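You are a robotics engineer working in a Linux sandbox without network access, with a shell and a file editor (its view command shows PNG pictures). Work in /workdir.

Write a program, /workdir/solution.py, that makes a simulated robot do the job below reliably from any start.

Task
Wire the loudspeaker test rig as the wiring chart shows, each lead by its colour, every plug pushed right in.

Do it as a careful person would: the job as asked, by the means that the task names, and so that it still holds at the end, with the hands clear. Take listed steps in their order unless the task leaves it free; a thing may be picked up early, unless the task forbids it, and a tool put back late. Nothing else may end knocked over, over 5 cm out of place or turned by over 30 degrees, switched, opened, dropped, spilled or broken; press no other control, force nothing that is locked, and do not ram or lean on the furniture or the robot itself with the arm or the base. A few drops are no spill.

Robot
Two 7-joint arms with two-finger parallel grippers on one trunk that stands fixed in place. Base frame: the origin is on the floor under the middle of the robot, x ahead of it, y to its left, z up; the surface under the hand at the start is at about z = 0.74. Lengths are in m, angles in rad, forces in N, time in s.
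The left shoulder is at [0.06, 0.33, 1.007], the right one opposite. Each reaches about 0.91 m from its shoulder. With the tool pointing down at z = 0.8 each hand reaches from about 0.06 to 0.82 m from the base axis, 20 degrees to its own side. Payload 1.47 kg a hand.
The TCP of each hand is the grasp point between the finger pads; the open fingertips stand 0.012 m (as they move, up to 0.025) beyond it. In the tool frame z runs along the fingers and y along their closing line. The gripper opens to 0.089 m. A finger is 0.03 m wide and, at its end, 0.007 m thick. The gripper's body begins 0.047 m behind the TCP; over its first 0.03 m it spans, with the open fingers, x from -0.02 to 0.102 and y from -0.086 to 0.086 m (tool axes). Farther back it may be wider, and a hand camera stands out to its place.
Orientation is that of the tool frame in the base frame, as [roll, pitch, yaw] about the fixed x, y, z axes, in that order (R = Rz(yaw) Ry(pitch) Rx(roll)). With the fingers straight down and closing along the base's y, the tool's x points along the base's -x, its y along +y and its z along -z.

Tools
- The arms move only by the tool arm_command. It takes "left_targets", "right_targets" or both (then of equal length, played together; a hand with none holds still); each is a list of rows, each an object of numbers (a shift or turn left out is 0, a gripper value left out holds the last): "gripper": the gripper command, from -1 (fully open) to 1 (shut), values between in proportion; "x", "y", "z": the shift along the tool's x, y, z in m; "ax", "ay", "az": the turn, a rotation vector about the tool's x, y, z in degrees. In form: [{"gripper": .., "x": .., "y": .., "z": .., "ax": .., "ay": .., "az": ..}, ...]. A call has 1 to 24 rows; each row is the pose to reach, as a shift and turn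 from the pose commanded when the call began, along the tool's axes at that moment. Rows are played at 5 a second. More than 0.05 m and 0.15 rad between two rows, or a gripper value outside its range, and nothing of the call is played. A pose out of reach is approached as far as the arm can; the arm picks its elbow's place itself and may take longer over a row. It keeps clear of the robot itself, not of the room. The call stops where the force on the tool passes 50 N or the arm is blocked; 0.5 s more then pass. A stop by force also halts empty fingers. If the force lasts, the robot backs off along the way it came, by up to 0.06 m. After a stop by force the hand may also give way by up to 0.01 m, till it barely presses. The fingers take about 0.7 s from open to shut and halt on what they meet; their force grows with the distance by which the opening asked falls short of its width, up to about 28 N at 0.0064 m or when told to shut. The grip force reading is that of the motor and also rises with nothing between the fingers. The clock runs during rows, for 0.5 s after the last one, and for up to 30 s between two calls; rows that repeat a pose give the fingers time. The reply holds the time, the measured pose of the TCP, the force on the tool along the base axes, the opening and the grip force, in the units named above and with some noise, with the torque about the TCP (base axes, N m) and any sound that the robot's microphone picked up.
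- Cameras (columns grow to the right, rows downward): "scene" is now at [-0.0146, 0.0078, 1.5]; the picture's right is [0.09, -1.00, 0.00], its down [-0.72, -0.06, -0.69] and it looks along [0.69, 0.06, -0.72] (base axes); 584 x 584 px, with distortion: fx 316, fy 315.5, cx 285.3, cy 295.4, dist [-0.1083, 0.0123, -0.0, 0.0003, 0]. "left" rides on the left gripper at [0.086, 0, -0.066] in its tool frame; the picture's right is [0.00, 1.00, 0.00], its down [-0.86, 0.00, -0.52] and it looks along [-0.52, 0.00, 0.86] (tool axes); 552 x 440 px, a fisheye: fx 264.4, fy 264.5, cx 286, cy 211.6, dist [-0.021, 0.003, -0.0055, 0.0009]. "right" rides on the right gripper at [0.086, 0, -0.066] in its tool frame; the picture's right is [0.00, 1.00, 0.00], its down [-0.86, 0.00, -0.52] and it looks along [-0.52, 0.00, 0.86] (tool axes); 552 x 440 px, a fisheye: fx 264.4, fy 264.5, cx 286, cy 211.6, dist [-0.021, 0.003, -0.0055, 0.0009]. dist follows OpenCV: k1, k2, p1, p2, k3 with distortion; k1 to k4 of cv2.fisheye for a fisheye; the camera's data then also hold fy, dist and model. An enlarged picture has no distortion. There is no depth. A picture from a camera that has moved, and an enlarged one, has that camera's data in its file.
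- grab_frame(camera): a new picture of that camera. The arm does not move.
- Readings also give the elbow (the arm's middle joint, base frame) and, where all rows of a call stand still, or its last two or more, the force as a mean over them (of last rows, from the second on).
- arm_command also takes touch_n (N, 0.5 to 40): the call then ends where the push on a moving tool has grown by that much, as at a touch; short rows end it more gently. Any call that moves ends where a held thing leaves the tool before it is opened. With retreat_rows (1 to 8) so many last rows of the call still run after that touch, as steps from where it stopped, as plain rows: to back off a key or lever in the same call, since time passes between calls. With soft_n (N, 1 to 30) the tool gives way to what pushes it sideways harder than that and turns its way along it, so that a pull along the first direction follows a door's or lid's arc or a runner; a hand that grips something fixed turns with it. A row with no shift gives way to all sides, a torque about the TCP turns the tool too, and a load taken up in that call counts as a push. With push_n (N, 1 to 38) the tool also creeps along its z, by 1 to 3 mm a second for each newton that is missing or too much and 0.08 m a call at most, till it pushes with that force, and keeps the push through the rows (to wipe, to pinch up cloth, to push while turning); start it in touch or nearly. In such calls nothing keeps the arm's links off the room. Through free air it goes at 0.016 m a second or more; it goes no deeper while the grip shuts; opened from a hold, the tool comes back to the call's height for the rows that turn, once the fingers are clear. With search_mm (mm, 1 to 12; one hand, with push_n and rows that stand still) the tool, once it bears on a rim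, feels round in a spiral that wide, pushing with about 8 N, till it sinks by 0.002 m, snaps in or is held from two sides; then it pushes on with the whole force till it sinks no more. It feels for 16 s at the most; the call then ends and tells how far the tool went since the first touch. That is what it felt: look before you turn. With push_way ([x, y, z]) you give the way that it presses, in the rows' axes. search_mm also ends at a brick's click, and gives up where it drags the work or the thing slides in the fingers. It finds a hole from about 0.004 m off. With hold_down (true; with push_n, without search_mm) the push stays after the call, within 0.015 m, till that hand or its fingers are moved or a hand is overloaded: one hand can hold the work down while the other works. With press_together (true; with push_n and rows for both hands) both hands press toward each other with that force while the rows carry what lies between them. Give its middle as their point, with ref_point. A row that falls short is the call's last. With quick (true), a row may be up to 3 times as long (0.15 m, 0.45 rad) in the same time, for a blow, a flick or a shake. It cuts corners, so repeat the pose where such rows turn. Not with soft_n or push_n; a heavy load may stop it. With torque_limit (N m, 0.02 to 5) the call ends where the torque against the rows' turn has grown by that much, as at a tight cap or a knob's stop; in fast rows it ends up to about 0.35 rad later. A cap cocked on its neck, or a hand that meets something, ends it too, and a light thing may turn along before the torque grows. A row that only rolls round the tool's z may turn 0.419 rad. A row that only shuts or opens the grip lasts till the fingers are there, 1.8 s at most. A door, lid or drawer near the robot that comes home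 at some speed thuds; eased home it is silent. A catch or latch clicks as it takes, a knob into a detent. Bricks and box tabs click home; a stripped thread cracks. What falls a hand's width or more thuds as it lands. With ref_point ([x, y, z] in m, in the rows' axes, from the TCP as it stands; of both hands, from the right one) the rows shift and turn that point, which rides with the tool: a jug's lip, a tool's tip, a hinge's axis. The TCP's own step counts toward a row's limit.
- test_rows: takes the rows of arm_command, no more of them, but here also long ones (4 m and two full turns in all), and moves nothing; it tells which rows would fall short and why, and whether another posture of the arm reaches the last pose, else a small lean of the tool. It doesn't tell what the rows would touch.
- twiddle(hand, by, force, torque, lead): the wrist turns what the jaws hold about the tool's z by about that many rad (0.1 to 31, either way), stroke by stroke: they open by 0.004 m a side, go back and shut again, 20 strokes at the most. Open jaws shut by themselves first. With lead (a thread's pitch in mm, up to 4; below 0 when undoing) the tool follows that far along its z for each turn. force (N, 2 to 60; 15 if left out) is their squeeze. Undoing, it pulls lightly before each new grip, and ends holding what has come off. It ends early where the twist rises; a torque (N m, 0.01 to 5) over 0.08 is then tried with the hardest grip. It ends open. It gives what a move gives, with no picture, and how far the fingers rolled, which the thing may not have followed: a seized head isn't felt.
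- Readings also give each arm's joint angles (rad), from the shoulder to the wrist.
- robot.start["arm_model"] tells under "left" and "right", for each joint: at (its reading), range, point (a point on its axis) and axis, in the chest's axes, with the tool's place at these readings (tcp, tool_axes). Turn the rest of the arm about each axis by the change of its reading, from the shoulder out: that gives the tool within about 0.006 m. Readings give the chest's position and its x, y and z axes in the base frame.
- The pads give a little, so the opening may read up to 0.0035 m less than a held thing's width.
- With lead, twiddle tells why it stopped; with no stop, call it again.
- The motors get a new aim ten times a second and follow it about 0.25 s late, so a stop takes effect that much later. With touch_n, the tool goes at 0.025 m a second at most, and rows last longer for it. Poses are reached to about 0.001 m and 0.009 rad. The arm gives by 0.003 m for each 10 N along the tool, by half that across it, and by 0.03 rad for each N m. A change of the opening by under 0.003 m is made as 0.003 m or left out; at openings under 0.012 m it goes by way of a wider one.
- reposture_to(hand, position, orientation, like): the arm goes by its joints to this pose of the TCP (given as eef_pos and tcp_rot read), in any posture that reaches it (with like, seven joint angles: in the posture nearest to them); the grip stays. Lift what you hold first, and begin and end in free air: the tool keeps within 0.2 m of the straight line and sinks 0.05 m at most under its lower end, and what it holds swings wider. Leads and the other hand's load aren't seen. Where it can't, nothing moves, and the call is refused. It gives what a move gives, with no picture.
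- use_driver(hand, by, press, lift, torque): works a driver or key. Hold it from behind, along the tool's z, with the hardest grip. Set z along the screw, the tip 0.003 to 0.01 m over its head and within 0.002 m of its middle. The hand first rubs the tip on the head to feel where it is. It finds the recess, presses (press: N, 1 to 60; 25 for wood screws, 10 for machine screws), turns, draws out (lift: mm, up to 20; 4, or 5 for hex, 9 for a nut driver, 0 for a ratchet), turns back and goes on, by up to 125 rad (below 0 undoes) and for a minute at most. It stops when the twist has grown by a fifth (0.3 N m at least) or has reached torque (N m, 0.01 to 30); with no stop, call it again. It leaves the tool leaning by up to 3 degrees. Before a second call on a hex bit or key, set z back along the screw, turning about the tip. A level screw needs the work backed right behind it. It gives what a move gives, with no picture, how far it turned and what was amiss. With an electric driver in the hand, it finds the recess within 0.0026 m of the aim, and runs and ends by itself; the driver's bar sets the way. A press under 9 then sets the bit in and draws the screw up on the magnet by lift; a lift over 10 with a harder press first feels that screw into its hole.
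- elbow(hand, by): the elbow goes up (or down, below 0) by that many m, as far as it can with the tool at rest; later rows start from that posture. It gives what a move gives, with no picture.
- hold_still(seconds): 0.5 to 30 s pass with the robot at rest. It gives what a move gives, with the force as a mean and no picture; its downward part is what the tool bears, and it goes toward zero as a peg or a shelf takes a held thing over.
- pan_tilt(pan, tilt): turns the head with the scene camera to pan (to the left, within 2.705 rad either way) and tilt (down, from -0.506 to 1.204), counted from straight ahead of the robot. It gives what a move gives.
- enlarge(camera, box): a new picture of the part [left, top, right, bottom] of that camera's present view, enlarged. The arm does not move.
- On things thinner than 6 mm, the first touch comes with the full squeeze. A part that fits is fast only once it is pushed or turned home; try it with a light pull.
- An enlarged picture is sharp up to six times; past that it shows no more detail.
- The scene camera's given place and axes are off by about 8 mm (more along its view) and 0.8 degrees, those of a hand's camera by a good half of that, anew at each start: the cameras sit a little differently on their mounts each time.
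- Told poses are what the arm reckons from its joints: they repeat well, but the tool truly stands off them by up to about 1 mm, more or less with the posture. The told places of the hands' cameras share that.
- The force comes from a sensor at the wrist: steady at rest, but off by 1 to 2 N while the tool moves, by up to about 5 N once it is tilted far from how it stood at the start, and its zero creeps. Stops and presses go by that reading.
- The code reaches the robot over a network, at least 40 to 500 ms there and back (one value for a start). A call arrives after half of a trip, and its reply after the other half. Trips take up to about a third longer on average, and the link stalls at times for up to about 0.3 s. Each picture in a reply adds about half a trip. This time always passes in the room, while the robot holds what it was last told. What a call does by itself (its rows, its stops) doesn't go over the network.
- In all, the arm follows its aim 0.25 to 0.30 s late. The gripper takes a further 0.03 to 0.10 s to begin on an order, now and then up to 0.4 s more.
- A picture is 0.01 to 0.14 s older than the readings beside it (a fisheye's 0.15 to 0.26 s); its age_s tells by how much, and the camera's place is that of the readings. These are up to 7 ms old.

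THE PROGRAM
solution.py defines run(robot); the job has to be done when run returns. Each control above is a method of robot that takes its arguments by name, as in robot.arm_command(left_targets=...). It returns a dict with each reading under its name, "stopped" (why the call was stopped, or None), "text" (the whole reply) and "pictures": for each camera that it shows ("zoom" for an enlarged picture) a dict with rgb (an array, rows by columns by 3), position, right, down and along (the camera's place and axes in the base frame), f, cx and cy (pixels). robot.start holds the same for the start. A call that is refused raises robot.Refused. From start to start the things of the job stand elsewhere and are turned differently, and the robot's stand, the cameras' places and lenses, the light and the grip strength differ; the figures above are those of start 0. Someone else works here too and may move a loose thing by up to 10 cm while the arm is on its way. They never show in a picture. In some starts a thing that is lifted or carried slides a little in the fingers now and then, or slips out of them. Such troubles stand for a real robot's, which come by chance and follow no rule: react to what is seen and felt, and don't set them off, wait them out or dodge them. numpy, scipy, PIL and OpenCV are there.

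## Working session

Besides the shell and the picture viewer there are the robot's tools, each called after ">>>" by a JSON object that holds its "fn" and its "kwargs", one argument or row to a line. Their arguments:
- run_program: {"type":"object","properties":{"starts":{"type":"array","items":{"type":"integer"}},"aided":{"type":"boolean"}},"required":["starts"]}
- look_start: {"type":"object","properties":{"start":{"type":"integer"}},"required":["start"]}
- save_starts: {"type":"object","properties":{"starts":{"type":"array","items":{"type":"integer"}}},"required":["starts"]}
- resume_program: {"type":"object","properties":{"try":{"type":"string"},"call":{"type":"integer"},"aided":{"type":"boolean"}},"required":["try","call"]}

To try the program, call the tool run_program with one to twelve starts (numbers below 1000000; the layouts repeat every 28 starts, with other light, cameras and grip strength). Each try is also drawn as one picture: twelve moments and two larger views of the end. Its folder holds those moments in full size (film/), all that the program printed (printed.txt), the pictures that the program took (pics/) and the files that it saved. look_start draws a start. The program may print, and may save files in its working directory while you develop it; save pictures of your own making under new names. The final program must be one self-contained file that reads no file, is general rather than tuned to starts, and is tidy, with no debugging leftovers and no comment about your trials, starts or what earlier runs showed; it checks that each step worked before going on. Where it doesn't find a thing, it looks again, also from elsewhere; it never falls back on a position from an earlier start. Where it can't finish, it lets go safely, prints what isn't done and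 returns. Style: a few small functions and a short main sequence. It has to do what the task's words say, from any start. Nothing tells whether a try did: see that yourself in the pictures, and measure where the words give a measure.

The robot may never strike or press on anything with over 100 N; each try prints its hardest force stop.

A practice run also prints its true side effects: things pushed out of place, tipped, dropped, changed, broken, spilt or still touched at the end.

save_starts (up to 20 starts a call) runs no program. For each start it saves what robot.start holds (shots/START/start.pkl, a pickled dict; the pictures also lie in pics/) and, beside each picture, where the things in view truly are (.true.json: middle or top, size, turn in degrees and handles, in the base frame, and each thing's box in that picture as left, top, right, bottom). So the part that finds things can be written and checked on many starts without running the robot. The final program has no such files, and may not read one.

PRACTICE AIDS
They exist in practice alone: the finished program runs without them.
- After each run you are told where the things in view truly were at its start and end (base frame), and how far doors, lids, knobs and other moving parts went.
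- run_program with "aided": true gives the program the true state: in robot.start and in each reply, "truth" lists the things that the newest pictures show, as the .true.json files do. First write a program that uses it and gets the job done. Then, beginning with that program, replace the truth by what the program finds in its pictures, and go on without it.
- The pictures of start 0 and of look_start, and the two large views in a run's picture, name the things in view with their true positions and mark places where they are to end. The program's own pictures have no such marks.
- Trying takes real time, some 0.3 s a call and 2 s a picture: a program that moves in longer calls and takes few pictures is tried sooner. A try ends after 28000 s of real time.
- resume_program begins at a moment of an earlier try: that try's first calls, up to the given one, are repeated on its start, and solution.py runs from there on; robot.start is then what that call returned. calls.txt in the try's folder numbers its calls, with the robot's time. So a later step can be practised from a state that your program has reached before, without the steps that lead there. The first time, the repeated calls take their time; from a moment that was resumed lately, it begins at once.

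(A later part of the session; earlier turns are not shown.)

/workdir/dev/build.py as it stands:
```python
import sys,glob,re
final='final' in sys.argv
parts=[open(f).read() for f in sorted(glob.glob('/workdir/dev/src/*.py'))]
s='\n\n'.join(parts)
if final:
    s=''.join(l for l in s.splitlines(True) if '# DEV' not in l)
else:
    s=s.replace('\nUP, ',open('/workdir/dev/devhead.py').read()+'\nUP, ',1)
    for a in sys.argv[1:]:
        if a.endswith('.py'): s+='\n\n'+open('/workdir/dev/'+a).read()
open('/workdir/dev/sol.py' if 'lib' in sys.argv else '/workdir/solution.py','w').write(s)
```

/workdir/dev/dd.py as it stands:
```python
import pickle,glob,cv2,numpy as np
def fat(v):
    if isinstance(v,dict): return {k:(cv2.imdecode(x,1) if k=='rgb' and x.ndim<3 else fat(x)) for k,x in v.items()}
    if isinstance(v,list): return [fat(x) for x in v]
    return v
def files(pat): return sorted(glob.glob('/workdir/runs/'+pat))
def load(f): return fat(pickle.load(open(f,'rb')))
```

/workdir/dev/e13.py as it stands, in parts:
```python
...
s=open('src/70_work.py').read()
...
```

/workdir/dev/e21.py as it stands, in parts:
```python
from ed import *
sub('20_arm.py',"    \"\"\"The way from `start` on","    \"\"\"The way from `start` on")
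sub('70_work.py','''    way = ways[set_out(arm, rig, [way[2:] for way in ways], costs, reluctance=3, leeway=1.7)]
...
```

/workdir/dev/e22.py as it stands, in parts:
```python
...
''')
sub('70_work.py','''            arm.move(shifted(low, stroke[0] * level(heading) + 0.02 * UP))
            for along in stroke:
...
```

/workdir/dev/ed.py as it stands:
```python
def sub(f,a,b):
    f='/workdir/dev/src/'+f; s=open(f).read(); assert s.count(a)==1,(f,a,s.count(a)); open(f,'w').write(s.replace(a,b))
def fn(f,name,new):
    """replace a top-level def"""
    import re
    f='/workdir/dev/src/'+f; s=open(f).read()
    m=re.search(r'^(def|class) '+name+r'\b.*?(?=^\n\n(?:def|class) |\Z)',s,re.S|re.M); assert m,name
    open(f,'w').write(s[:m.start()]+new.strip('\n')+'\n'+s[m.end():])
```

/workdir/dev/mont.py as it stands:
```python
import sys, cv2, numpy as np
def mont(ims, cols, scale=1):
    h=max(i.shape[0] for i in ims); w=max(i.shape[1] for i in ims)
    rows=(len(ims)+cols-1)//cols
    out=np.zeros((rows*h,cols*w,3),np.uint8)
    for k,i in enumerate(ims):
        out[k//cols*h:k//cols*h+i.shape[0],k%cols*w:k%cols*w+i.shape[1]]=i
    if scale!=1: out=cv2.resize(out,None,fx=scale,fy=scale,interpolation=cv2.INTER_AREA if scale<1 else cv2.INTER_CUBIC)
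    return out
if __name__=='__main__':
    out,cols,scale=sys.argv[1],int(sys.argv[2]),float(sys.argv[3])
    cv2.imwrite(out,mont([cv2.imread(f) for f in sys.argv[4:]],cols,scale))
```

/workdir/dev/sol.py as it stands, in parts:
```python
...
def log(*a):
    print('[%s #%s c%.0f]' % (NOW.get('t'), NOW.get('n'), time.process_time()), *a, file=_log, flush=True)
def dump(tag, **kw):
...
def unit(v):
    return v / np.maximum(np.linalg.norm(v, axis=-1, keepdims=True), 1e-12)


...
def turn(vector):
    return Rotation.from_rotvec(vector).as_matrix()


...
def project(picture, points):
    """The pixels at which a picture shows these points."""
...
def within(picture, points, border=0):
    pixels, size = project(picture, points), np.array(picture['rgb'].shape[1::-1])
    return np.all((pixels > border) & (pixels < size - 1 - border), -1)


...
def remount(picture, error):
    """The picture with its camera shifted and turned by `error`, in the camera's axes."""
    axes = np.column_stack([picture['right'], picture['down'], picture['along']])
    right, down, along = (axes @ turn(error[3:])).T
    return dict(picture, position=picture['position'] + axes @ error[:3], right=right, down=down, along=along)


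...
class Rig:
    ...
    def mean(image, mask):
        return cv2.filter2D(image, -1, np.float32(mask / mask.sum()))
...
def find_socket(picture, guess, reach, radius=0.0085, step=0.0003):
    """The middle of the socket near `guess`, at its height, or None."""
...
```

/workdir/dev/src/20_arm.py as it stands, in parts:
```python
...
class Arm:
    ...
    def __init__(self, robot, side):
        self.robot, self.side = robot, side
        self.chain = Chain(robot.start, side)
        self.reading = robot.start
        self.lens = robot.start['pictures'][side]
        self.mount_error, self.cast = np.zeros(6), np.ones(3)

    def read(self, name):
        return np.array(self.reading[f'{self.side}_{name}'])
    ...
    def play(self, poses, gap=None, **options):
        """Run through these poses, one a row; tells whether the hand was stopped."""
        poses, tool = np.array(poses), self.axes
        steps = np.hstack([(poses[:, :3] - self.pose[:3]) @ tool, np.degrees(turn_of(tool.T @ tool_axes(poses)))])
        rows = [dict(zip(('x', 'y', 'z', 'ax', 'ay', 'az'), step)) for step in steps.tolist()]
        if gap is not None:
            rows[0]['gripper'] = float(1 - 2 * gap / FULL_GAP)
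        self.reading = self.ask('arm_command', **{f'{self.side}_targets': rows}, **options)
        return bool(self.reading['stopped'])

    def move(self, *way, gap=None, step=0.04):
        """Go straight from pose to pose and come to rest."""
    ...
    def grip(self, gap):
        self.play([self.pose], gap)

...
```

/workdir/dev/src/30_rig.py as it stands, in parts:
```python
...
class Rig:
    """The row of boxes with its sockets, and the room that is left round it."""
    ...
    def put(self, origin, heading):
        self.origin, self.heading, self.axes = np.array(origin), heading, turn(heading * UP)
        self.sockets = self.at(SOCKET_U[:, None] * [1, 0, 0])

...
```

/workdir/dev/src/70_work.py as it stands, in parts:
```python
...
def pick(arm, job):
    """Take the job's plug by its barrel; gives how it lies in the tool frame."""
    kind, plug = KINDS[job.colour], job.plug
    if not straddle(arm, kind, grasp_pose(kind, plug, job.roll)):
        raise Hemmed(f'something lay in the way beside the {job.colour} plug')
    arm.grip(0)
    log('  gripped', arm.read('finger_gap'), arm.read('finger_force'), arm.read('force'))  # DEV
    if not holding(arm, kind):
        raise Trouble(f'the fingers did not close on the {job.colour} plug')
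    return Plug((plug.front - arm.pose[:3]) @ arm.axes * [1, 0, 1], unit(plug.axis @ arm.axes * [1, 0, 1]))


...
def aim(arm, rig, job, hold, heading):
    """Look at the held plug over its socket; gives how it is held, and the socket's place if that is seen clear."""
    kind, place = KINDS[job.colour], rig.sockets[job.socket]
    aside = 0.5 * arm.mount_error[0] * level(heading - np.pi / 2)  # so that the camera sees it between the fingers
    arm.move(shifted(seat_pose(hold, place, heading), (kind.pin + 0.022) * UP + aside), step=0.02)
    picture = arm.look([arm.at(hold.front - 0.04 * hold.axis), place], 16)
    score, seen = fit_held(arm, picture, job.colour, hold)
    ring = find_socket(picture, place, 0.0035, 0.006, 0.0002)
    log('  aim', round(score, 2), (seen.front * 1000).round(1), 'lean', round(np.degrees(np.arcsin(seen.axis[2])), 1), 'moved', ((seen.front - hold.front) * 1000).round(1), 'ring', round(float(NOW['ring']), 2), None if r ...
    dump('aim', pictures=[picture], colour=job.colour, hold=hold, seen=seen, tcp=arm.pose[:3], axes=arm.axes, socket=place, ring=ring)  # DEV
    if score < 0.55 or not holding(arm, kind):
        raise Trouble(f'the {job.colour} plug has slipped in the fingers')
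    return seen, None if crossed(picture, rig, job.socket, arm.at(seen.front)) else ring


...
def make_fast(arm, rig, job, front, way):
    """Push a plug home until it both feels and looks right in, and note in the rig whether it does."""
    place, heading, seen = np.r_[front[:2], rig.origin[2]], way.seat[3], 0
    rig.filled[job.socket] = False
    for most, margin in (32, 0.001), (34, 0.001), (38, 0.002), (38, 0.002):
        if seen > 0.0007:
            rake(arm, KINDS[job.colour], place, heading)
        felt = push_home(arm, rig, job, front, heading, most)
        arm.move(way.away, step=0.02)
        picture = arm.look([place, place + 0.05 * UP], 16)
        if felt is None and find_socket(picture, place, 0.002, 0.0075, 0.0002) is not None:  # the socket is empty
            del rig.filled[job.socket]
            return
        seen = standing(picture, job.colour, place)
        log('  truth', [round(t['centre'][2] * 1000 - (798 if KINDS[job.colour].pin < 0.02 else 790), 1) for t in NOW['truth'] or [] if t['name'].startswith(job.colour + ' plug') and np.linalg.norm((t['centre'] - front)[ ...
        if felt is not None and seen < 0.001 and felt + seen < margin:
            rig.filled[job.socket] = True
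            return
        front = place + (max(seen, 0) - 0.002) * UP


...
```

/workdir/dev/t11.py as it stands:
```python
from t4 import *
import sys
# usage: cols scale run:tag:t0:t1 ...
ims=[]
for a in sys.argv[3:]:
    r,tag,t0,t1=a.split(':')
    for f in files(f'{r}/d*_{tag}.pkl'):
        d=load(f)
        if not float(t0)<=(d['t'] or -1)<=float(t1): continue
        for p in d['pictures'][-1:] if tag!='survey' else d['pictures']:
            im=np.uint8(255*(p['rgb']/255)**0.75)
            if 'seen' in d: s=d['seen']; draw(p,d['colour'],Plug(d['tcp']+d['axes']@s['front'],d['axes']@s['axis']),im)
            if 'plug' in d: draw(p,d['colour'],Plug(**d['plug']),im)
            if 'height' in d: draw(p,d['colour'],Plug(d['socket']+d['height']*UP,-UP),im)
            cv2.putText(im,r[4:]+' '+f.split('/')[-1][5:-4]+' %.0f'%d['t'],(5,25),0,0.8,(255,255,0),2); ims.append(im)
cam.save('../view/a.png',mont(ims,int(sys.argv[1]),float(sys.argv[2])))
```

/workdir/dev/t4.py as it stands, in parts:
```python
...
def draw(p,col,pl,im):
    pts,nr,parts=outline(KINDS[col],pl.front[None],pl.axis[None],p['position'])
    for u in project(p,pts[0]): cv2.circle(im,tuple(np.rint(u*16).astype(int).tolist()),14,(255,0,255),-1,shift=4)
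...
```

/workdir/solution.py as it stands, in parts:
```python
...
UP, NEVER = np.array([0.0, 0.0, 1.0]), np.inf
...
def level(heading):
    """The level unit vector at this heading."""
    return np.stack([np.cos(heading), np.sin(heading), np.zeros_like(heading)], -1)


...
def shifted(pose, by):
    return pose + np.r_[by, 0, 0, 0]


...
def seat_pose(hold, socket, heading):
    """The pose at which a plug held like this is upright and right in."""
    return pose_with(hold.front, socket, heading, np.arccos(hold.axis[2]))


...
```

```bash
cd /workdir/runs; grep  'adjust\|aim\|>>\|NOTE\|TROUBLE\|shoulder\|standing\|truth\|raked\|enter' 087_start364/log.txt | cut -c1-170 | sed -n 1,140p
```

```text
[18.9 #9 c5] adjust [5, 6, 6] [ 0.   0.8 -1.4  0.1 -0.  -0. ] [ 0.3582 -0.0627  0.7853 -0.7799] [0.0534 0.0874 0.1352]
[24.6 #13 c6] adjust [5, 6, 6, 4] [-1.3  5.7  1.3  0.9 -1.5  2.3] [ 0.3633 -0.0594  0.7855 -0.7826] [0.0484 0.0892 0.1447]
[32.1 #17 c7] adjust [5, 6, 6, 4, 3] [-1.2  5.   3.1  0.8 -1.5  1.7] [ 0.3635 -0.0593  0.7836 -0.7822] [0.0454 0.1072 0.2104]
[41.2 #21 c9] adjust [5, 6, 6, 4, 3, 4] [-0.9  5.   3.   0.8 -2.3  2.4] [ 0.3635 -0.059   0.7837 -0.7833] [0.0587 0.1268 0.2031]
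[50.1 #25 c10] adjust [5, 6, 6, 4, 3, 4, 4] [ 2.3  3.5  0.6 -7.3 -2.6  3.5] [ 0.3613 -0.0564  0.7852 -0.7845] [0.1057 0.219  0.418 ]
[55.0 #26 c11] adjust [5, 6, 6, 4, 3, 4, 4] [ 2.3  3.5  0.6 -7.3 -2.6  3.5] [ 0.3613 -0.0564  0.7852 -0.7845] [0.112  0.2167 0.4144]
[70.5 #39 c23] >> green [ 61. 111.] socket 1   tow [-160.   80.    0.] trail [280. 123.]
[106.9 #54 c25]   aim 0.88 [-17.7   0.2  25.6] lean 12.7 moved [ 1.2  0.2 -0.5] ring 0.85 [ 0.6 -0.8] 0.012
[118.9 #63 c25]   enter touch 1.1 depth 7.1 False [-1.1  0.3 15.1]
[130.9 #73 c25]   shoulder True 0.0064 0.5 [-0.1 -0.7 34.4]
[135.3 #77 c25]   standing green -0.4 0.7
[135.3 #77 c25]   truth [0.0]
[162.2 #87 c35] >> green [314. 122.] socket 5 REV  tow [-38.  -0. 100.] trail 
[190.0 #103 c37]   aim 0.8 [-17.8   0.3  25.7] lean 14.3 moved [0.8 0.3 0.3] ring 0.92 [-0.5  1.7] 0.012
[203.2 #113 c37]   enter touch 0.9 depth 8.6 False [-1.4 -0.4 14.7]
[216.4 #124 c37]   shoulder True 0.0068 -0.9 [-2.3 -0.3 34.9]
[220.4 #128 c37]   standing green 0.0 0.68
[220.4 #128 c37]   truth [0.0]
[234.3 #137 c47] >> white [ 47. 147.] socket 0   tow [-120.   80.   80.] trail [236. 141.]
[270.1 #153 c48]   aim 0.8 [-17.7  -0.1  25.5] lean 12.7 moved [ 1.  -0.1 -0.4] ring 0.84 [ 1.1 -0.4] 0.012
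[283.3 #163 c49]   enter touch 0.4 depth 11.3 True [-0.2  0.5 12.6]
[294.3 #172 c49]   shoulder False 0.0064 0.6 [-1.1 -1.1 32.1]
[298.7 #176 c49]   standing white 0.6 0.71
[298.7 #176 c49]   truth [0.0]
[308.1 #183 c49]   shoulder False 0.0075 0.7 [-2.9 -0.9 34.2]
[312.5 #187 c49]   standing white 0.8 0.74
[312.5 #187 c49]   truth [0.0]
[319.7 #190 c49]   raked 19.9 [-0.7  3.6  0. ] None
[332.3 #201 c49]   shoulder False 0.0075 0.0 [-2.7  0.1 43.8]
[336.6 #205 c49]   standing white 0.8 0.72
[336.6 #205 c49]   truth [0.0]
[357.8 #214 c55] >> white [257. 157.] socket 2 REV  tow [-71.  -0. 100.] trail 
[386.5 #230 c57]   aim 0.71 [-18.7   0.2  26. ] lean 12.1 moved [ 0.5  0.2 -0.2] ring 0.94 [1. 3.] 0.012
[397.4 #238 c57]   enter touch -0.1 depth 5.2 False [ 0.7 -0.6 11.3]
[412.4 #250 c57]   shoulder True 0.0068 1.7 [ 1.6 -0.8 34.2]
[416.8 #254 c57]   standing white 0.8 0.72
[416.8 #254 c57]   truth [0.0]
[424.5 #257 c57]   raked 21.5 [-1.2 -1.9  4.5] None
[435.9 #267 c57]   shoulder False 0.0075 1.3 [ 1.4 -1.4 34.5]
[440.4 #271 c57]   standing white 1.0 0.7
[440.4 #271 c57]   truth [0.0]
[449.2 #274 c57]   raked 21.9 [-0.7  0.4  0.3] None
[461.7 #285 c57]   shoulder False 0.0075 1.3 [ 0.5 -1.5 43.2]
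[465.8 #289 c57]   standing white 0.8 0.73
[465.8 #289 c57]   truth [0.0]
[474.1 #292 c57]   raked 21.0 [-1.3 -2.3  5. ] None
[486.7 #303 c58]   shoulder False 0.0075 1.1 [-0.7 -2.8 40.9]
[491.2 #307 c58]   standing white 1.0 0.72
[491.2 #307 c58]   truth [0.0]
[495.4 #308 c58] TROUBLE the white plug is not right in its socket
[522.1 #319 c65] >> red [ 41. 181.] socket 8 REV  tow [-40.   0.   0.] trail [403. 179.]
[547.5 #334 c66]   aim 0.83 [-19.8  -0.2  27.3] lean 10.4 moved [-1.6 -0.2 -0.6] ring 0.47 None 0.014
[547.5 #334 c66] NOTE sweep
[565.0 #342 c67]   aim 0.82 [-19.8  -0.   27.3] lean 10.2 moved [-1.6 -0.  -0.7] ring 0.5 None 0.014
[565.0 #342 c67] NOTE sweep
[575.5 #347 c68]   aim 0.83 [-19.5  -0.   27.2] lean 10.4 moved [-1.3 -0.  -0.7] ring 0.49 None 0.014
[575.5 #347 c68] NOTE sweep
[587.0 #353 c69]   aim 0.83 [-19.3   0.1  27.2] lean 10.3 moved [-1.2  0.1 -0.8] ring 0.53 None 0.014
[587.0 #353 c69] NOTE sweep
[598.7 #360 c70]   aim 0.84 [-19.4  -0.2  27.1] lean 10.2 moved [-1.2 -0.2 -0.8] ring 0.48 None 0.014
[598.7 #360 c70] NOTE sweep
[609.5 #366 c71]   aim 0.82 [-19.6  -0.1  27.1] lean 10.1 moved [-1.4 -0.1 -0.8] ring 0.49 None 0.014
[609.5 #366 c71] NOTE sweep
[621.0 #371 c72]   aim 0.84 [-19.6  -0.   27.1] lean 10.1 moved [-1.4 -0.  -0.8] ring 0.5 None 0.014
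[621.0 #371 c72] NOTE a cord lies over socket 9 0.014
[636.0 #376 c72] TROUBLE a cord lies over socket 9
[648.0 #385 c80] >> yellow [ 19. 209.] socket 3   tow [-80.  40.   0.] trail [322. 200.]
[681.4 #400 c82]   aim 0.79 [-19.1   0.1  28.4] lean 10.9 moved [-0.5  0.1 -0.7] ring 0.92 [0.5 0.4] 0.012
[695.8 #411 c82]   enter touch 2.3 depth 13.0 True [-0.1 -1.   9.2]
[707.7 #421 c82]   shoulder False 0.0075 1.8 [ 0.4 -0.7 35.9]
[712.1 #425 c82]   standing yellow 1.4 0.73
[712.1 #425 c82]   truth [0.0]
[719.3 #428 c82]   raked 18.0 [4.6 8.5 2. ] None
[732.0 #439 c82]   shoulder False 0.0075 1.6 [-1.8 -0.1 38. ]
[736.4 #443 c82]   standing yellow 1.6 0.73
[736.4 #443 c82]   truth [0.0]
[743.5 #446 c82]   raked 18.7 [3.9 7.  2.8] None
[756.0 #457 c82]   shoulder False 0.0072 1.7 [ 0.9 -0.8 38.1]
[760.4 #461 c82]   standing yellow 1.2 0.75
[760.4 #461 c82]   truth [0.0]
[767.5 #464 c82]   raked 18.4 [2.2 6.  3.8] None
[780.9 #475 c82]   shoulder False 0.0075 1.5 [ 0.1 -0.6 40.1]
[785.3 #479 c82]   standing yellow 1.4 0.74
[785.3 #479 c82]   truth [0.0]
[789.3 #480 c82] TROUBLE the yellow plug is not right in its socket
[805.3 #488 c88] >> yellow [338. 222.] socket 9   tow [  0.   0. 100.] trail 
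[831.2 #504 c90]   aim 0.66 [-20.5   0.3  27. ] lean 16.7 moved [-1.4  0.3  1.7] ring 0.84 [ 0.1 -0.3] 0.012
[845.5 #515 c90]   enter touch 2.1 depth 9.8 False [-0.8  0.2 13.6]
[861.4 #528 c90]   shoulder True 0.0072 -0.5 [ 0.  -0.8 34.6]
[865.8 #532 c90]   standing yellow 0.0 0.77
[865.8 #532 c90]   truth [0.0]
[886.4 #541 c96] >> red [ 51. 177.] socket 8 REV  tow [-33.  22.   0.] trail [405. 145.]
[915.8 #557 c98]   aim 0.8 [-17.5  -0.   23.9] lean 11.8 moved [ 1.4 -0.  -0.6] ring 0.88 [1.2 2.7] 0.0137
[930.3 #568 c98]   enter touch 0.1 depth 14.4 False [-1.3 -0.2 12.5]
[949.8 #584 c98]   shoulder True 0.006 1.2 [ 0.4 -0.1 36. ]
[954.0 #588 c98]   standing red 2.0 0.64
[954.0 #588 c98]   truth [0.0]
[960.9 #591 c98]   raked -0.2 [-4.3 -1.7  2.7] None
[973.7 #602 c98]   shoulder False 0.0068 3.7 [ 0.8 -0.4 38.3]
[978.1 #606 c98]   standing red 1.4 0.65
[978.1 #606 c98]   truth [0.0]
[985.6 #609 c98]   raked 15.8 [-16.3  -6.2   2.2] None
[1002.5 #623 c98]   shoulder False 0.0068 0.1 [-2.7 -1.8 40.1]
[1006.9 #627 c98]   standing red -1.0 0.44
[1006.9 #627 c98]   truth [0.0]
[1032.5 #638 c103] >> red [431. 164.] socket 11 REV  tow [  0.   0. 100.] trail 
[1059.6 #654 c105]   aim 0.8 [-18.    0.2  23.9] lean 12.6 moved [ 1.3  0.2 -0.5] ring 0.93 [0.5 2.3] 0.014
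[1076.4 #667 c105]   enter touch 2.1 depth 16.8 False [-2.2 -0.3 14.3]
[1093.6 #681 c105]   shoulder True 0.0064 -0.4 [ 0.3 -0.4 32.4]
[1098.0 #685 c105]   standing red 1.2 0.68
[1098.0 #685 c105]   truth [0.0]
[1105.1 #688 c105]   raked 21.5 [-0.6 -0.3  0. ] None
[1118.8 #700 c105]   shoulder False 0.0072 -0.5 [-3.4 -1.  36.9]
[1123.2 #704 c105]   standing red 1.0 0.69
[1123.2 #704 c105]   truth [0.0]
[1130.4 #707 c105]   raked 22.0 [-0.3  0.2  0. ] None
[1146.6 #721 c105]   shoulder False 0.0072 -0.9 [-3.3 -0.5 42.3]
[1151.0 #725 c105]   standing red 1.0 0.63
[1151.0 #725 c105]   truth [0.0]
[1158.2 #728 c105]   raked 22.0 [-0.5  0.  -0.2] None
[1173.0 #741 c105]   shoulder False 0.0072 -0.7 [-0.4 -1.1 40.3]
[1177.5 #745 c105]   standing red 1.2 0.69
[1177.5 #745 c105]   truth [0.0]
[1181.8 #746 c105] TROUBLE the red plug is not right in its socket
[1201.1 #756 c109] >> blue [ 97. 245.] socket 7   tow [-120.    0.  140.] trail [308. 255.]
[1227.1 #772 c111]   aim 0.9 [-17.9   0.3  23.5] lean 11.9 moved [ 1.9  0.3 -0.8] ring 0.82 [0.2 0.2] 0.014
[1242.6 #784 c111]   enter touch 2.3 depth 16.7 False [-2.2  1.3 13.1]
[1257.0 #796 c111]   shoulder False 0.0064 6.0 [-1.   0.3 32.2]
[1261.0 #800 c111]   standing blue 3.6 0.77
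[1261.0 #800 c111]   truth [4.0]
[1268.2 #803 c111]   raked 19.0 [1.4 5.3 2.1] None
[1283.1 #816 c111]   shoulder True 0.0072 -0.1 [-2.7  1.2 40. ]
[1287.6 #820 c111]   standing blue 0.2 0.74
[1287.6 #820 c111]   truth [0.0]
[1307.3 #830 c114] >> blue [295. 243.] socket 10 REV  tow [  0.   0. 100.] trail 
[1336.8 #845 c116]   aim 0.83 [-17.4  -0.2  23.5] lean 12.6 moved [ 1.6 -0.2 -0.5] ring 0.93 [-0.4  1.9] 0.014
[1352.3 #857 c116]   enter touch 2.1 depth 16.1 False [-2.9 -0.4 12.2]
[1371.5 #873 c116]   shoulder True 0.006 -1.6 [-2.9 -0.2 37. ]
[1375.9 #877 c116]   standing blue -0.2 0.6
[1375.9 #877 c116]   truth [0.0]
```

```bash
cd /workdir/runs; for r in 087_*; do echo $r; grep 'adjust' $r/log.txt | tail -1 | cut -c1-190; grep -h 'TROUBLE\|NOTE' $r/log.txt | cut -c1-100;  grep -h 'standing' $r/log.txt | awk '{printf "%s ", $6}'; echo; grep -h 'shoulder' $r/log.txt | awk '{printf "%s ", $7}'; echo; done
```

```text
087_start270
[54.1 #26 c13] adjust [8, 9, 5, 4, 4, 3, 4] [ 1.3  2.   3.3  2.4 -2.3 -0.4] [ 0.257  -0.1621  0.7865 -0.786 ] [0.0482 0.1464 0.4647]
-0.6 -0.2 -0.6 0.6 -0.6 0.0 -0.4 -0.2 -0.2 -0.2 0.6 -0.2 
-0.7 -1.0 -0.4 -0.8 -0.1 -0.3 -0.6 -0.3 -0.3 -0.3 -0.4 -0.4 
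087_start280
[49.2 #26 c11] adjust [5, 6, 5, 4, 3, 4, 4] [-0.8  0.2 -8.2  4.1  0.   0.4] [ 0.3628 -0.0556  0.7864 -0.7868] [0.0694 0.1826 0.2636]
0.2 -0.2 -0.8 -0.8 -0.4 0.4 -0.6 -1.0 -0.6 -0.6 -0.2 -0.6 
-0.3 -0.5 -0.5 -0.9 -0.6 -0.3 -0.4 -0.7 -0.6 -0.6 -0.3 -0.5 
087_start336
[53.7 #26 c11] adjust [5, 6, 6, 4, 3, 4, 4] [-0.6  0.9 -9.5 -0.2  1.3 -6.3] [ 0.3629 -0.0554  0.7866 -0.7837] [0.0587 0.1382 0.4632]
[348.7 #207 c56] NOTE sweep
-1.0 -0.6 -1.4 -0.6 -0.2 -0.4 -1.0 -1.0 -0.8 -0.6 -0.6 -0.8 
-1.1 -1.3 -1.6 -1.0 -0.3 -0.5 -1.0 -1.5 -1.0 -0.9 -1.0 -1.2 
087_start354
[56.2 #27 c12] adjust [8, 9, 5, 4, 3, 3, 4] [  0.9  -0.1 -10.6   1.6  -4.3   5.3] [ 0.2567 -0.1622  0.7864 -0.7872] [0.0741 0.163  0.284 ]
-0.6 -0.6 -0.2 -0.4 -0.4 -0.6 -0.2 -0.4 -0.6 -0.2 -1.0 -0.4 
-0.5 -1.0 0.5 -0.6 -0.3 -0.5 -0.7 -0.3 -0.4 -0.4 0.2 -0.3 
087_start364
[55.0 #26 c11] adjust [5, 6, 6, 4, 3, 4, 4] [ 2.3  3.5  0.6 -7.3 -2.6  3.5] [ 0.3613 -0.0564  0.7852 -0.7845] [0.112  0.2167 0.4144]
[495.4 #308 c58] TROUBLE the white plug is not right in its socket
[547.5 #334 c66] NOTE sweep
[565.0 #342 c67] NOTE sweep
[575.5 #347 c68] NOTE sweep
[587.0 #353 c69] NOTE sweep
[598.7 #360 c70] NOTE sweep
[609.5 #366 c71] NOTE sweep
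[621.0 #371 c72] NOTE a cord lies over socket 9 0.014
[636.0 #376 c72] TROUBLE a cord lies over socket 9
[789.3 #480 c82] TROUBLE the yellow plug is not right in its socket
[1181.8 #746 c105] TROUBLE the red plug is not right in its socket
-0.4 0.0 0.6 0.8 0.8 0.8 1.0 0.8 1.0 1.4 1.6 1.2 1.4 0.0 2.0 1.4 -1.0 1.2 1.0 1.0 1.2 3.6 0.2 -0.2 0.6 0.8 -0.6 
0.5 -0.9 0.6 0.7 0.0 1.7 1.3 1.3 1.1 1.8 1.6 1.7 1.5 -0.5 1.2 3.7 0.1 -0.4 -0.5 -0.9 -0.7 6.0 -0.1 -1.6 4.5 0.1 -0.2 
087_start382
[56.8 #26 c12] adjust [8, 9, 5, 4, 4, 5, 4] [ 0.  -1.7 10.9 -4.2  2.5 -0.2] [ 0.2566 -0.163   0.7864 -0.7857] [0.0935 0.4304 0.5477]
-0.2 -0.4 -1.0 -0.6 -0.4 -0.2 0.4 -0.2 -0.4 -0.2 -0.6 0.6 -0.2 -0.6 
-0.6 -1.5 -0.9 -1.0 -0.1 -0.2 3.7 -0.4 -0.1 -0.1 -0.3 4.2 -0.4 -0.2 
```

```bash
cd /workdir/dev; cat > t49.py <<'E'
import re,glob,sys,collections,numpy as np
R=[]
for r in sorted(glob.glob('../runs/0[5-8]*')):
    snap=False; n=0
    for l in open(r+'/log.txt'):
        if '>>' in l: snap=False; n=0; job=l.split('>>')[1].split()[0]
        if ' enter ' in l: snap='True' in l
        m=re.search(r'shoulder (\S+) \S+ (\S+)',l)
        if m: snap|=m[1]=='True'; felt=float(m[2]); n+=1
        m=re.search(r'standing \S+ (\S+)',l)
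        if m: seen=float(m[1])
        m=re.search(r'^\[(\S+).*truth \[(.*)\]',l)
        if m: R.append((r[8:],m[1],job,n,snap,felt,seen,float(m[2].split(',')[0]) if m[2] else np.nan))
print(len(R))
c=collections.Counter((x[4],'nan' if np.isnan(x[7]) else 'in' if x[7]<0.5 else 'proud') for x in R); print(c)
print('snap and proud'); [print(*x) for x in R if x[4] and x[7]>0.5]
print('no snap and in (first)'); [print(*x) for x in R if not x[4] and x[7]<0.5][:0]
print('no snap proud'); [print(*x) for x in R if not x[4] and x[7]>0.5][:0]
E
python3 t49.py | head -150; grep -h "heard" ../runs/08[67]*/log.txt | sed "s/.*'heard': //" | sort | uniq -c
```

```text
805
Counter({(True, 'in'): 638, (True, 'nan'): 129, (False, 'proud'): 29, (True, 'proud'): 4, (False, 'in'): 3, (False, 'nan'): 2})
snap and proud
075_start247 679.3 blue 2 True 1.0 4.0 4.0
075_start247 700.8 blue 3 True 0.6 3.6 4.0
075_start247 722.2 blue 4 True 0.3 3.4 4.0
085_start224 1048.1 purple 3 True 0.0 1.2 3.0
no snap and in (first)
076_start244 362.2 green 1 False -0.8 -0.8 0.0
076_start247 747.1 blue 1 False -0.6 -0.4 0.0
086_start280 718.4 yellow 1 False -0.7 -0.2 0.0
no snap proud
058_start145 411.7 red 1 False 2.5 2.8 3.0
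058_start145 426.6 red 2 False 2.1 2.0 3.0
058_start145 443.1 red 3 False 2.1 2.2 3.0
058_start145 459.6 red 4 False 1.9 2.8 3.0
061_start145 423.0 red 1 False 2.5 3.4 3.0
061_start145 438.1 red 2 False 2.2 2.4 3.0
061_start145 453.2 red 3 False 1.9 2.2 3.0
061_start145 468.5 red 4 False 2.0 3.4 3.0
062_start145 415.2 red 1 False 2.0 2.4 3.0
062_start145 430.1 red 2 False 1.8 1.6 3.0
062_start145 447.1 red 3 False 1.8 2.0 3.0
062_start145 463.0 red 4 False 1.5 2.6 3.0
075_start247 659.4 blue 1 False 1.1 3.4 4.0
076_start224 964.9 blue 1 False 1.0 1.6 3.0
076_start224 984.3 blue 2 False 0.6 2.0 3.0
076_start224 999.3 blue 3 False 0.6 2.4 3.0
076_start224 1016.0 blue 4 False 0.4 1.8 3.0
081_start145 434.7 purple 1 False 2.6 3.0 3.0
081_start145 450.9 purple 2 False 2.1 3.0 3.0
081_start145 475.4 purple 3 False 1.7 2.8 3.0
081_start145 498.6 purple 4 False 1.9 3.0 3.0
083_start145 439.5 purple 1 False 2.8 3.2 3.0
083_start145 467.2 purple 2 False 2.3 3.4 3.0
083_start145 495.6 purple 3 False 2.2 3.2 3.0
083_start145 524.3 purple 4 False 2.0 3.2 3.0
083_start145 553.0 purple 5 False 2.0 3.4 3.0
085_start224 992.4 purple 1 False 0.8 1.2 2.0
085_start224 1019.6 purple 2 False 0.7 2.0 2.0
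087_start364 1261.0 blue 1 False 6.0 3.6 4.0
```

```bash
cd /workdir/dev; cat > t50.py <<'E'
from t4 import *
import sys,glob,sol,os,re
from multiprocessing import Pool
def unmount(p,err):
    axes=np.column_stack([p['right'],p['down'],p['along']])@turn(err[3:]).T
    r,d,a=axes.T
    return dict(p,position=p['position']-axes@err[:3],right=r,down=d,along=a)
def light(p): return {k:v for k,v in p.items() if k!='rgb'}
def prep(r):
    d=load(glob.glob(r+'/d*_calib.pkl')[0]); rig=Rig(d['origin'],d['heading']); seen=[]
    for p in d['pictures']:
        true=remount(p,d['error'])
        found={i:find_socket(true,rig.sockets[i],0.003) for i in np.flatnonzero(within(true,rig.sockets))}
        found={i:x for i,x in found.items() if x is not None}
        if found:
            pl=np.array(list(found.values())); seen.append((light(p),list(found),project(true,pl),((pl-true['position'])@true['along'])[:,None]/true['f']))
    aims=[]
    for f in sorted(glob.glob(r+'/d*_aim.pkl')):
        a=load(f); p=a['pictures'][0]; ring=find_socket(p,a['socket'],0.005,0.006,0.0002)
        if ring is None: continue
        k=np.linalg.norm(rig.sockets-a['socket'],axis=1).argmin()
        front=a['tcp']+a['axes']@a['seen']['front']
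        aims.append((light(unmount(p,d['error'])),k,project(p,ring),project(p,front),a['tcp'],a['axes'],a['seen']['front'],None if a['ring'] is None else np.linalg.norm(ring-a['ring']),np.linalg.norm(ring-a['socket'])))
    return r[8:],d['error'],d['origin'],d['heading'],seen,aims
if __name__=='__main__':
    F=sorted(sum([glob.glob('../runs/'+a) for a in sys.argv[1:]],[]))
    with Pool(2) as P: R=P.map(prep,F)
    pickle.dump(R,open('t50.pkl','wb'))
    for r in R:
        for a in r[5]:
            if a[7] is None or a[7]>0.0003: print(r[0],a[1],a[7],round(a[8]*1000,1))
E
cat > t51.py <<'E'
from t4 import *
R=pickle.load(open('t50.pkl','rb'))
def ray(p,px): return unit(p['right']*(px[0]-p['cx'])/p['f']+p['down']*(px[1]-p['cy'])/p['f']+p['along'])
def fit(r,sv,sr,sz,sp=0.006):
    name,err,org,head,seen,aims=r; rig=Rig(org,head)
    keys=[tuple(s[0]['position'].round(2)) for s in seen]; U=sorted(set(keys)); idx=[U.index(k) for k in keys]; n=len(U)
    def res(x):
        rig.put(x[6:9],x[9]); y=x[10:].reshape(n,6)
        m=np.concatenate([(project(remount(p,x[:6]+y[i]*np.repeat([sv,sr],3)),rig.sockets[w])-px)*sc for (p,w,px,sc),i in zip(seen,idx)]).ravel()
        return np.r_[m/0.0003,x[:3]/sp,x[3:6]/0.008,(x[8]-0.786)/sz,x[10:]]
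    x=least_squares(res,np.r_[err,org,head,np.zeros(6*n)],loss='soft_l1',x_scale=np.r_[[0.001]*10,np.ones(6*n)]).x
    rig.put(x[6:9],x[9]); off=[]; ys=[]
    for p,k,ring,front,tcp,axes,sf,_,_ in aims:
        q=remount(p,x[:6]); d=ray(q,ring); hit=q['position']+d*(x[8]-q['position'][2])/d[2]; off.append(np.linalg.norm(hit-rig.sockets[k]))
        d=ray(q,front)@axes; c=(q['position']-tcp)@axes; ys.append((c+d*(sf[0]-c[0])/d[0])[1])
    return x[8]*1000-786,np.sqrt(np.mean(np.square(off)))*1000,max(off)*1000,np.median(ys)*1000
for v in [(0,0,0.004),(0,0,0.001),(0,0,0.0003),(0.0002,0,0.004),(0.0004,0,0.004),(0.0004,0.001,0.004),(0.0004,0,0.001),(0.0004,0.001,0.001),(0.0004,0.001,0.0003)]:
    X=np.array([fit(r,*v) for r in R])
    print(v,'z mean %.2f sd %.2f max %.2f'%(X[:,0].mean(),X[:,0].std(),np.abs(X[:,0]-X[:,0].mean()).max()),'| off rms %.2f'%np.sqrt((X[:,1]**2).mean()),'max',np.sort(X[:,2])[-4:].round(1),'| y mean %.2f sd %.2f'%(X[:,3].mean(),X[:,3].std()),flush=True)
E
export OMP_NUM_THREADS=1; time python3 t50.py '076_*' '08[67]_*'; time python3 t51.py
```

```text
(0, 0, 0.004) z mean 0.34 sd 0.41 max 1.18 | off rms 0.67 max [1.4 2.2 2.6 3.2] | y mean -0.02 sd 0.23
(0, 0, 0.001) z mean 0.33 sd 0.40 max 1.16 | off rms 0.66 max [1.4 2.1 2.6 3.2] | y mean -0.02 sd 0.23
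(0, 0, 0.0003) z mean 0.29 sd 0.36 max 1.05 | off rms 0.65 max [1.4 2.1 2.6 3.1] | y mean -0.02 sd 0.24
(0.0002, 0, 0.004) z mean 0.34 sd 0.38 max 1.07 | off rms 0.66 max [1.4 2.  2.8 3.2] | y mean 0.04 sd 0.21
(0.0004, 0, 0.004) z mean 0.33 sd 0.37 max 1.03 | off rms 0.64 max [1.4 1.8 2.9 3.1] | y mean 0.08 sd 0.19
(0.0004, 0.001, 0.004) z mean 0.33 sd 0.37 max 1.03 | off rms 0.63 max [1.4 1.8 2.9 3. ] | y mean 0.08 sd 0.19
(0.0004, 0, 0.001) z mean 0.30 sd 0.33 max 0.91 | off rms 0.62 max [1.3 1.8 2.9 2.9] | y mean 0.08 sd 0.20
(0.0004, 0.001, 0.001) z mean 0.29 sd 0.32 max 0.89 | off rms 0.61 max [1.3 1.7 2.9 2.9] | y mean 0.08 sd 0.20
(0.0004, 0.001, 0.0003) z mean 0.13 sd 0.16 max 0.39 | off rms 0.58 max [1.2 1.5 2.3 2.8] | y mean 0.08 sd 0.21
real	0m18.988s
user	0m34.082s
sys	0m0.239s

real	0m10.139s
user	0m10.122s
sys	0m0.016s
```

```bash
cd /workdir/dev; python3 t11.py 4 0.65 087_start364:aim:545:625 087_start364:aim:910:920
```

```text
(no output)
```

View /workdir/view/a.png

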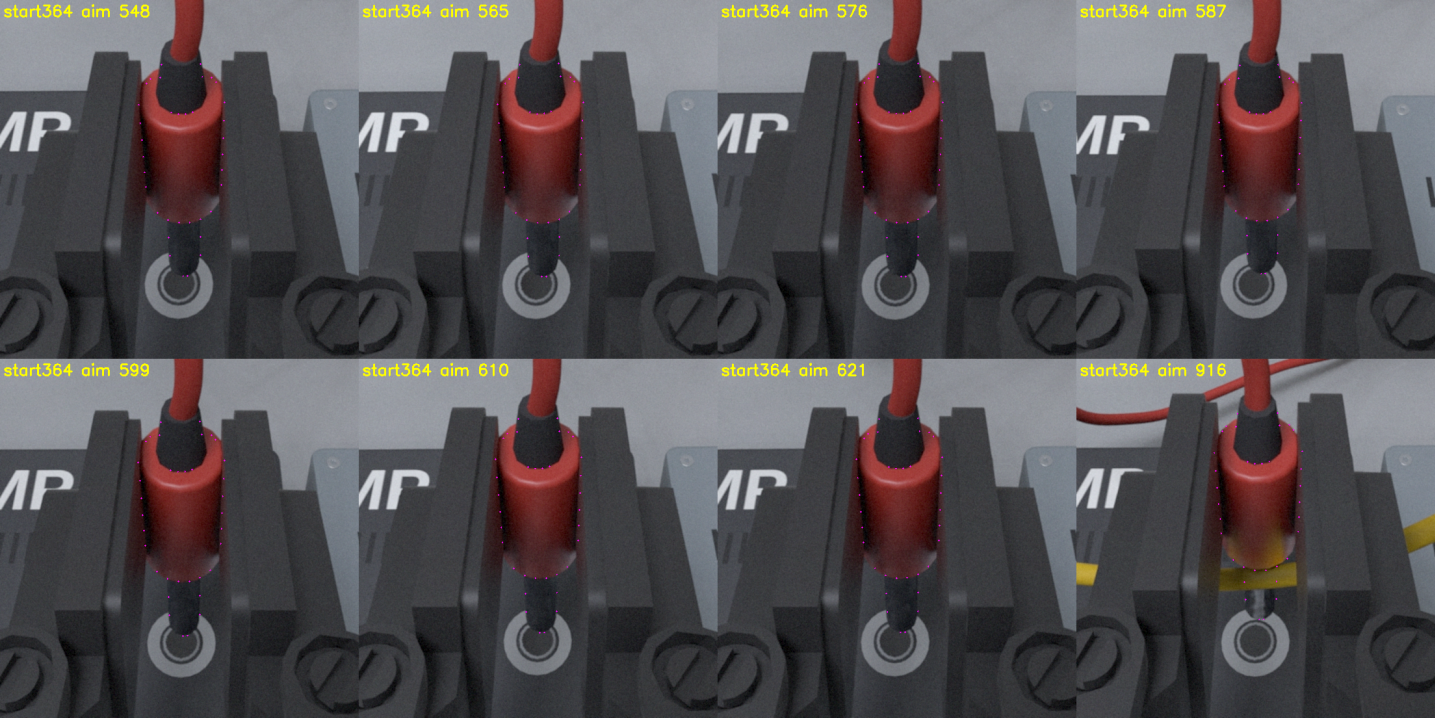

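```bash
cd /workdir/dev; python3 - <<'E'
from ed import *
sub('70_work.py','''    aside = 0.5 * arm.mount_error[0] * level(heading - np.pi / 2)  # so that the camera sees it between the fingers
    arm.move(shifted(seat_pose(hold, place, heading), (kind.pin + 0.022) * UP + aside), step=0.02)
''','''    hover = [0.003, -0.5 * arm.mount_error[0], kind.pin + 0.022]  # the socket shows between the fingers, clear of the pin
    arm.move(shifted(seat_pose(hold, place, heading), turn(heading * UP) @ hover), step=0.02)
'''.replace("the socket shows between the fingers, clear of the pin","so that neither fingers nor pin hide the socket"))
sub('20_arm.py','''        self.mount_error, self.cast = np.zeros(6), np.ones(3)
''','''        self.mount_error, self.cast = np.zeros(6), np.ones(3)
        self.snapped = False  # whether the plug last taken was heard to snap in
''')
sub('20_arm.py','''        return bool(self.reading['stopped'])
''','''        self.snapped |= 'snap' in str(self.reading.get('heard'))
        return bool(self.reading['stopped'])
''')
sub('70_work.py','''    arm.grip(0)
    log('  gripped\'''','''    arm.grip(0)
    arm.snapped = False
    log('  gripped\'''')
sub('70_work.py','''"""Push a plug home until it both feels and looks right in, and note in the rig whether it does."""''',
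 '''"""Push a plug home until it snaps in at once or both feels and looks right in; notes the outcome in the rig."""''')
sub('70_work.py',"    for most, margin in (32, 0.001), (34, 0.001), (38, 0.002), (38, 0.002):\n","    for tries, (most, margin) in enumerate([(32, 0.001), (34, 0.001), (38, 0.002), (38, 0.002)]):\n")
sub('70_work.py',"        if felt is not None and seen < 0.001 and felt + seen < margin:\n","""        at_once = arm.snapped and not tries and seen < 0.0025
        if felt is not None and (at_once or seen < 0.001 and felt + seen < margin):
""")
E
python3 build.py final; awk 'length>120{print FILENAME": "FNR": "length": "$0}' ../solution.py; python3 build.py; mkdir -p old/v32; cp src/* old/v32/; python3 -c "
import numpy as np
from scipy.spatial.transform import Rotation as R
h=0.7; print(R.from_rotvec([0,0,h]).as_matrix()@[0,-1,0], np.cos(h-np.pi/2),np.sin(h-np.pi/2))"
```

```text
[ 0.64421769 -0.76484219  0.        ] 0.644217687237691 -0.7648421872844884
```

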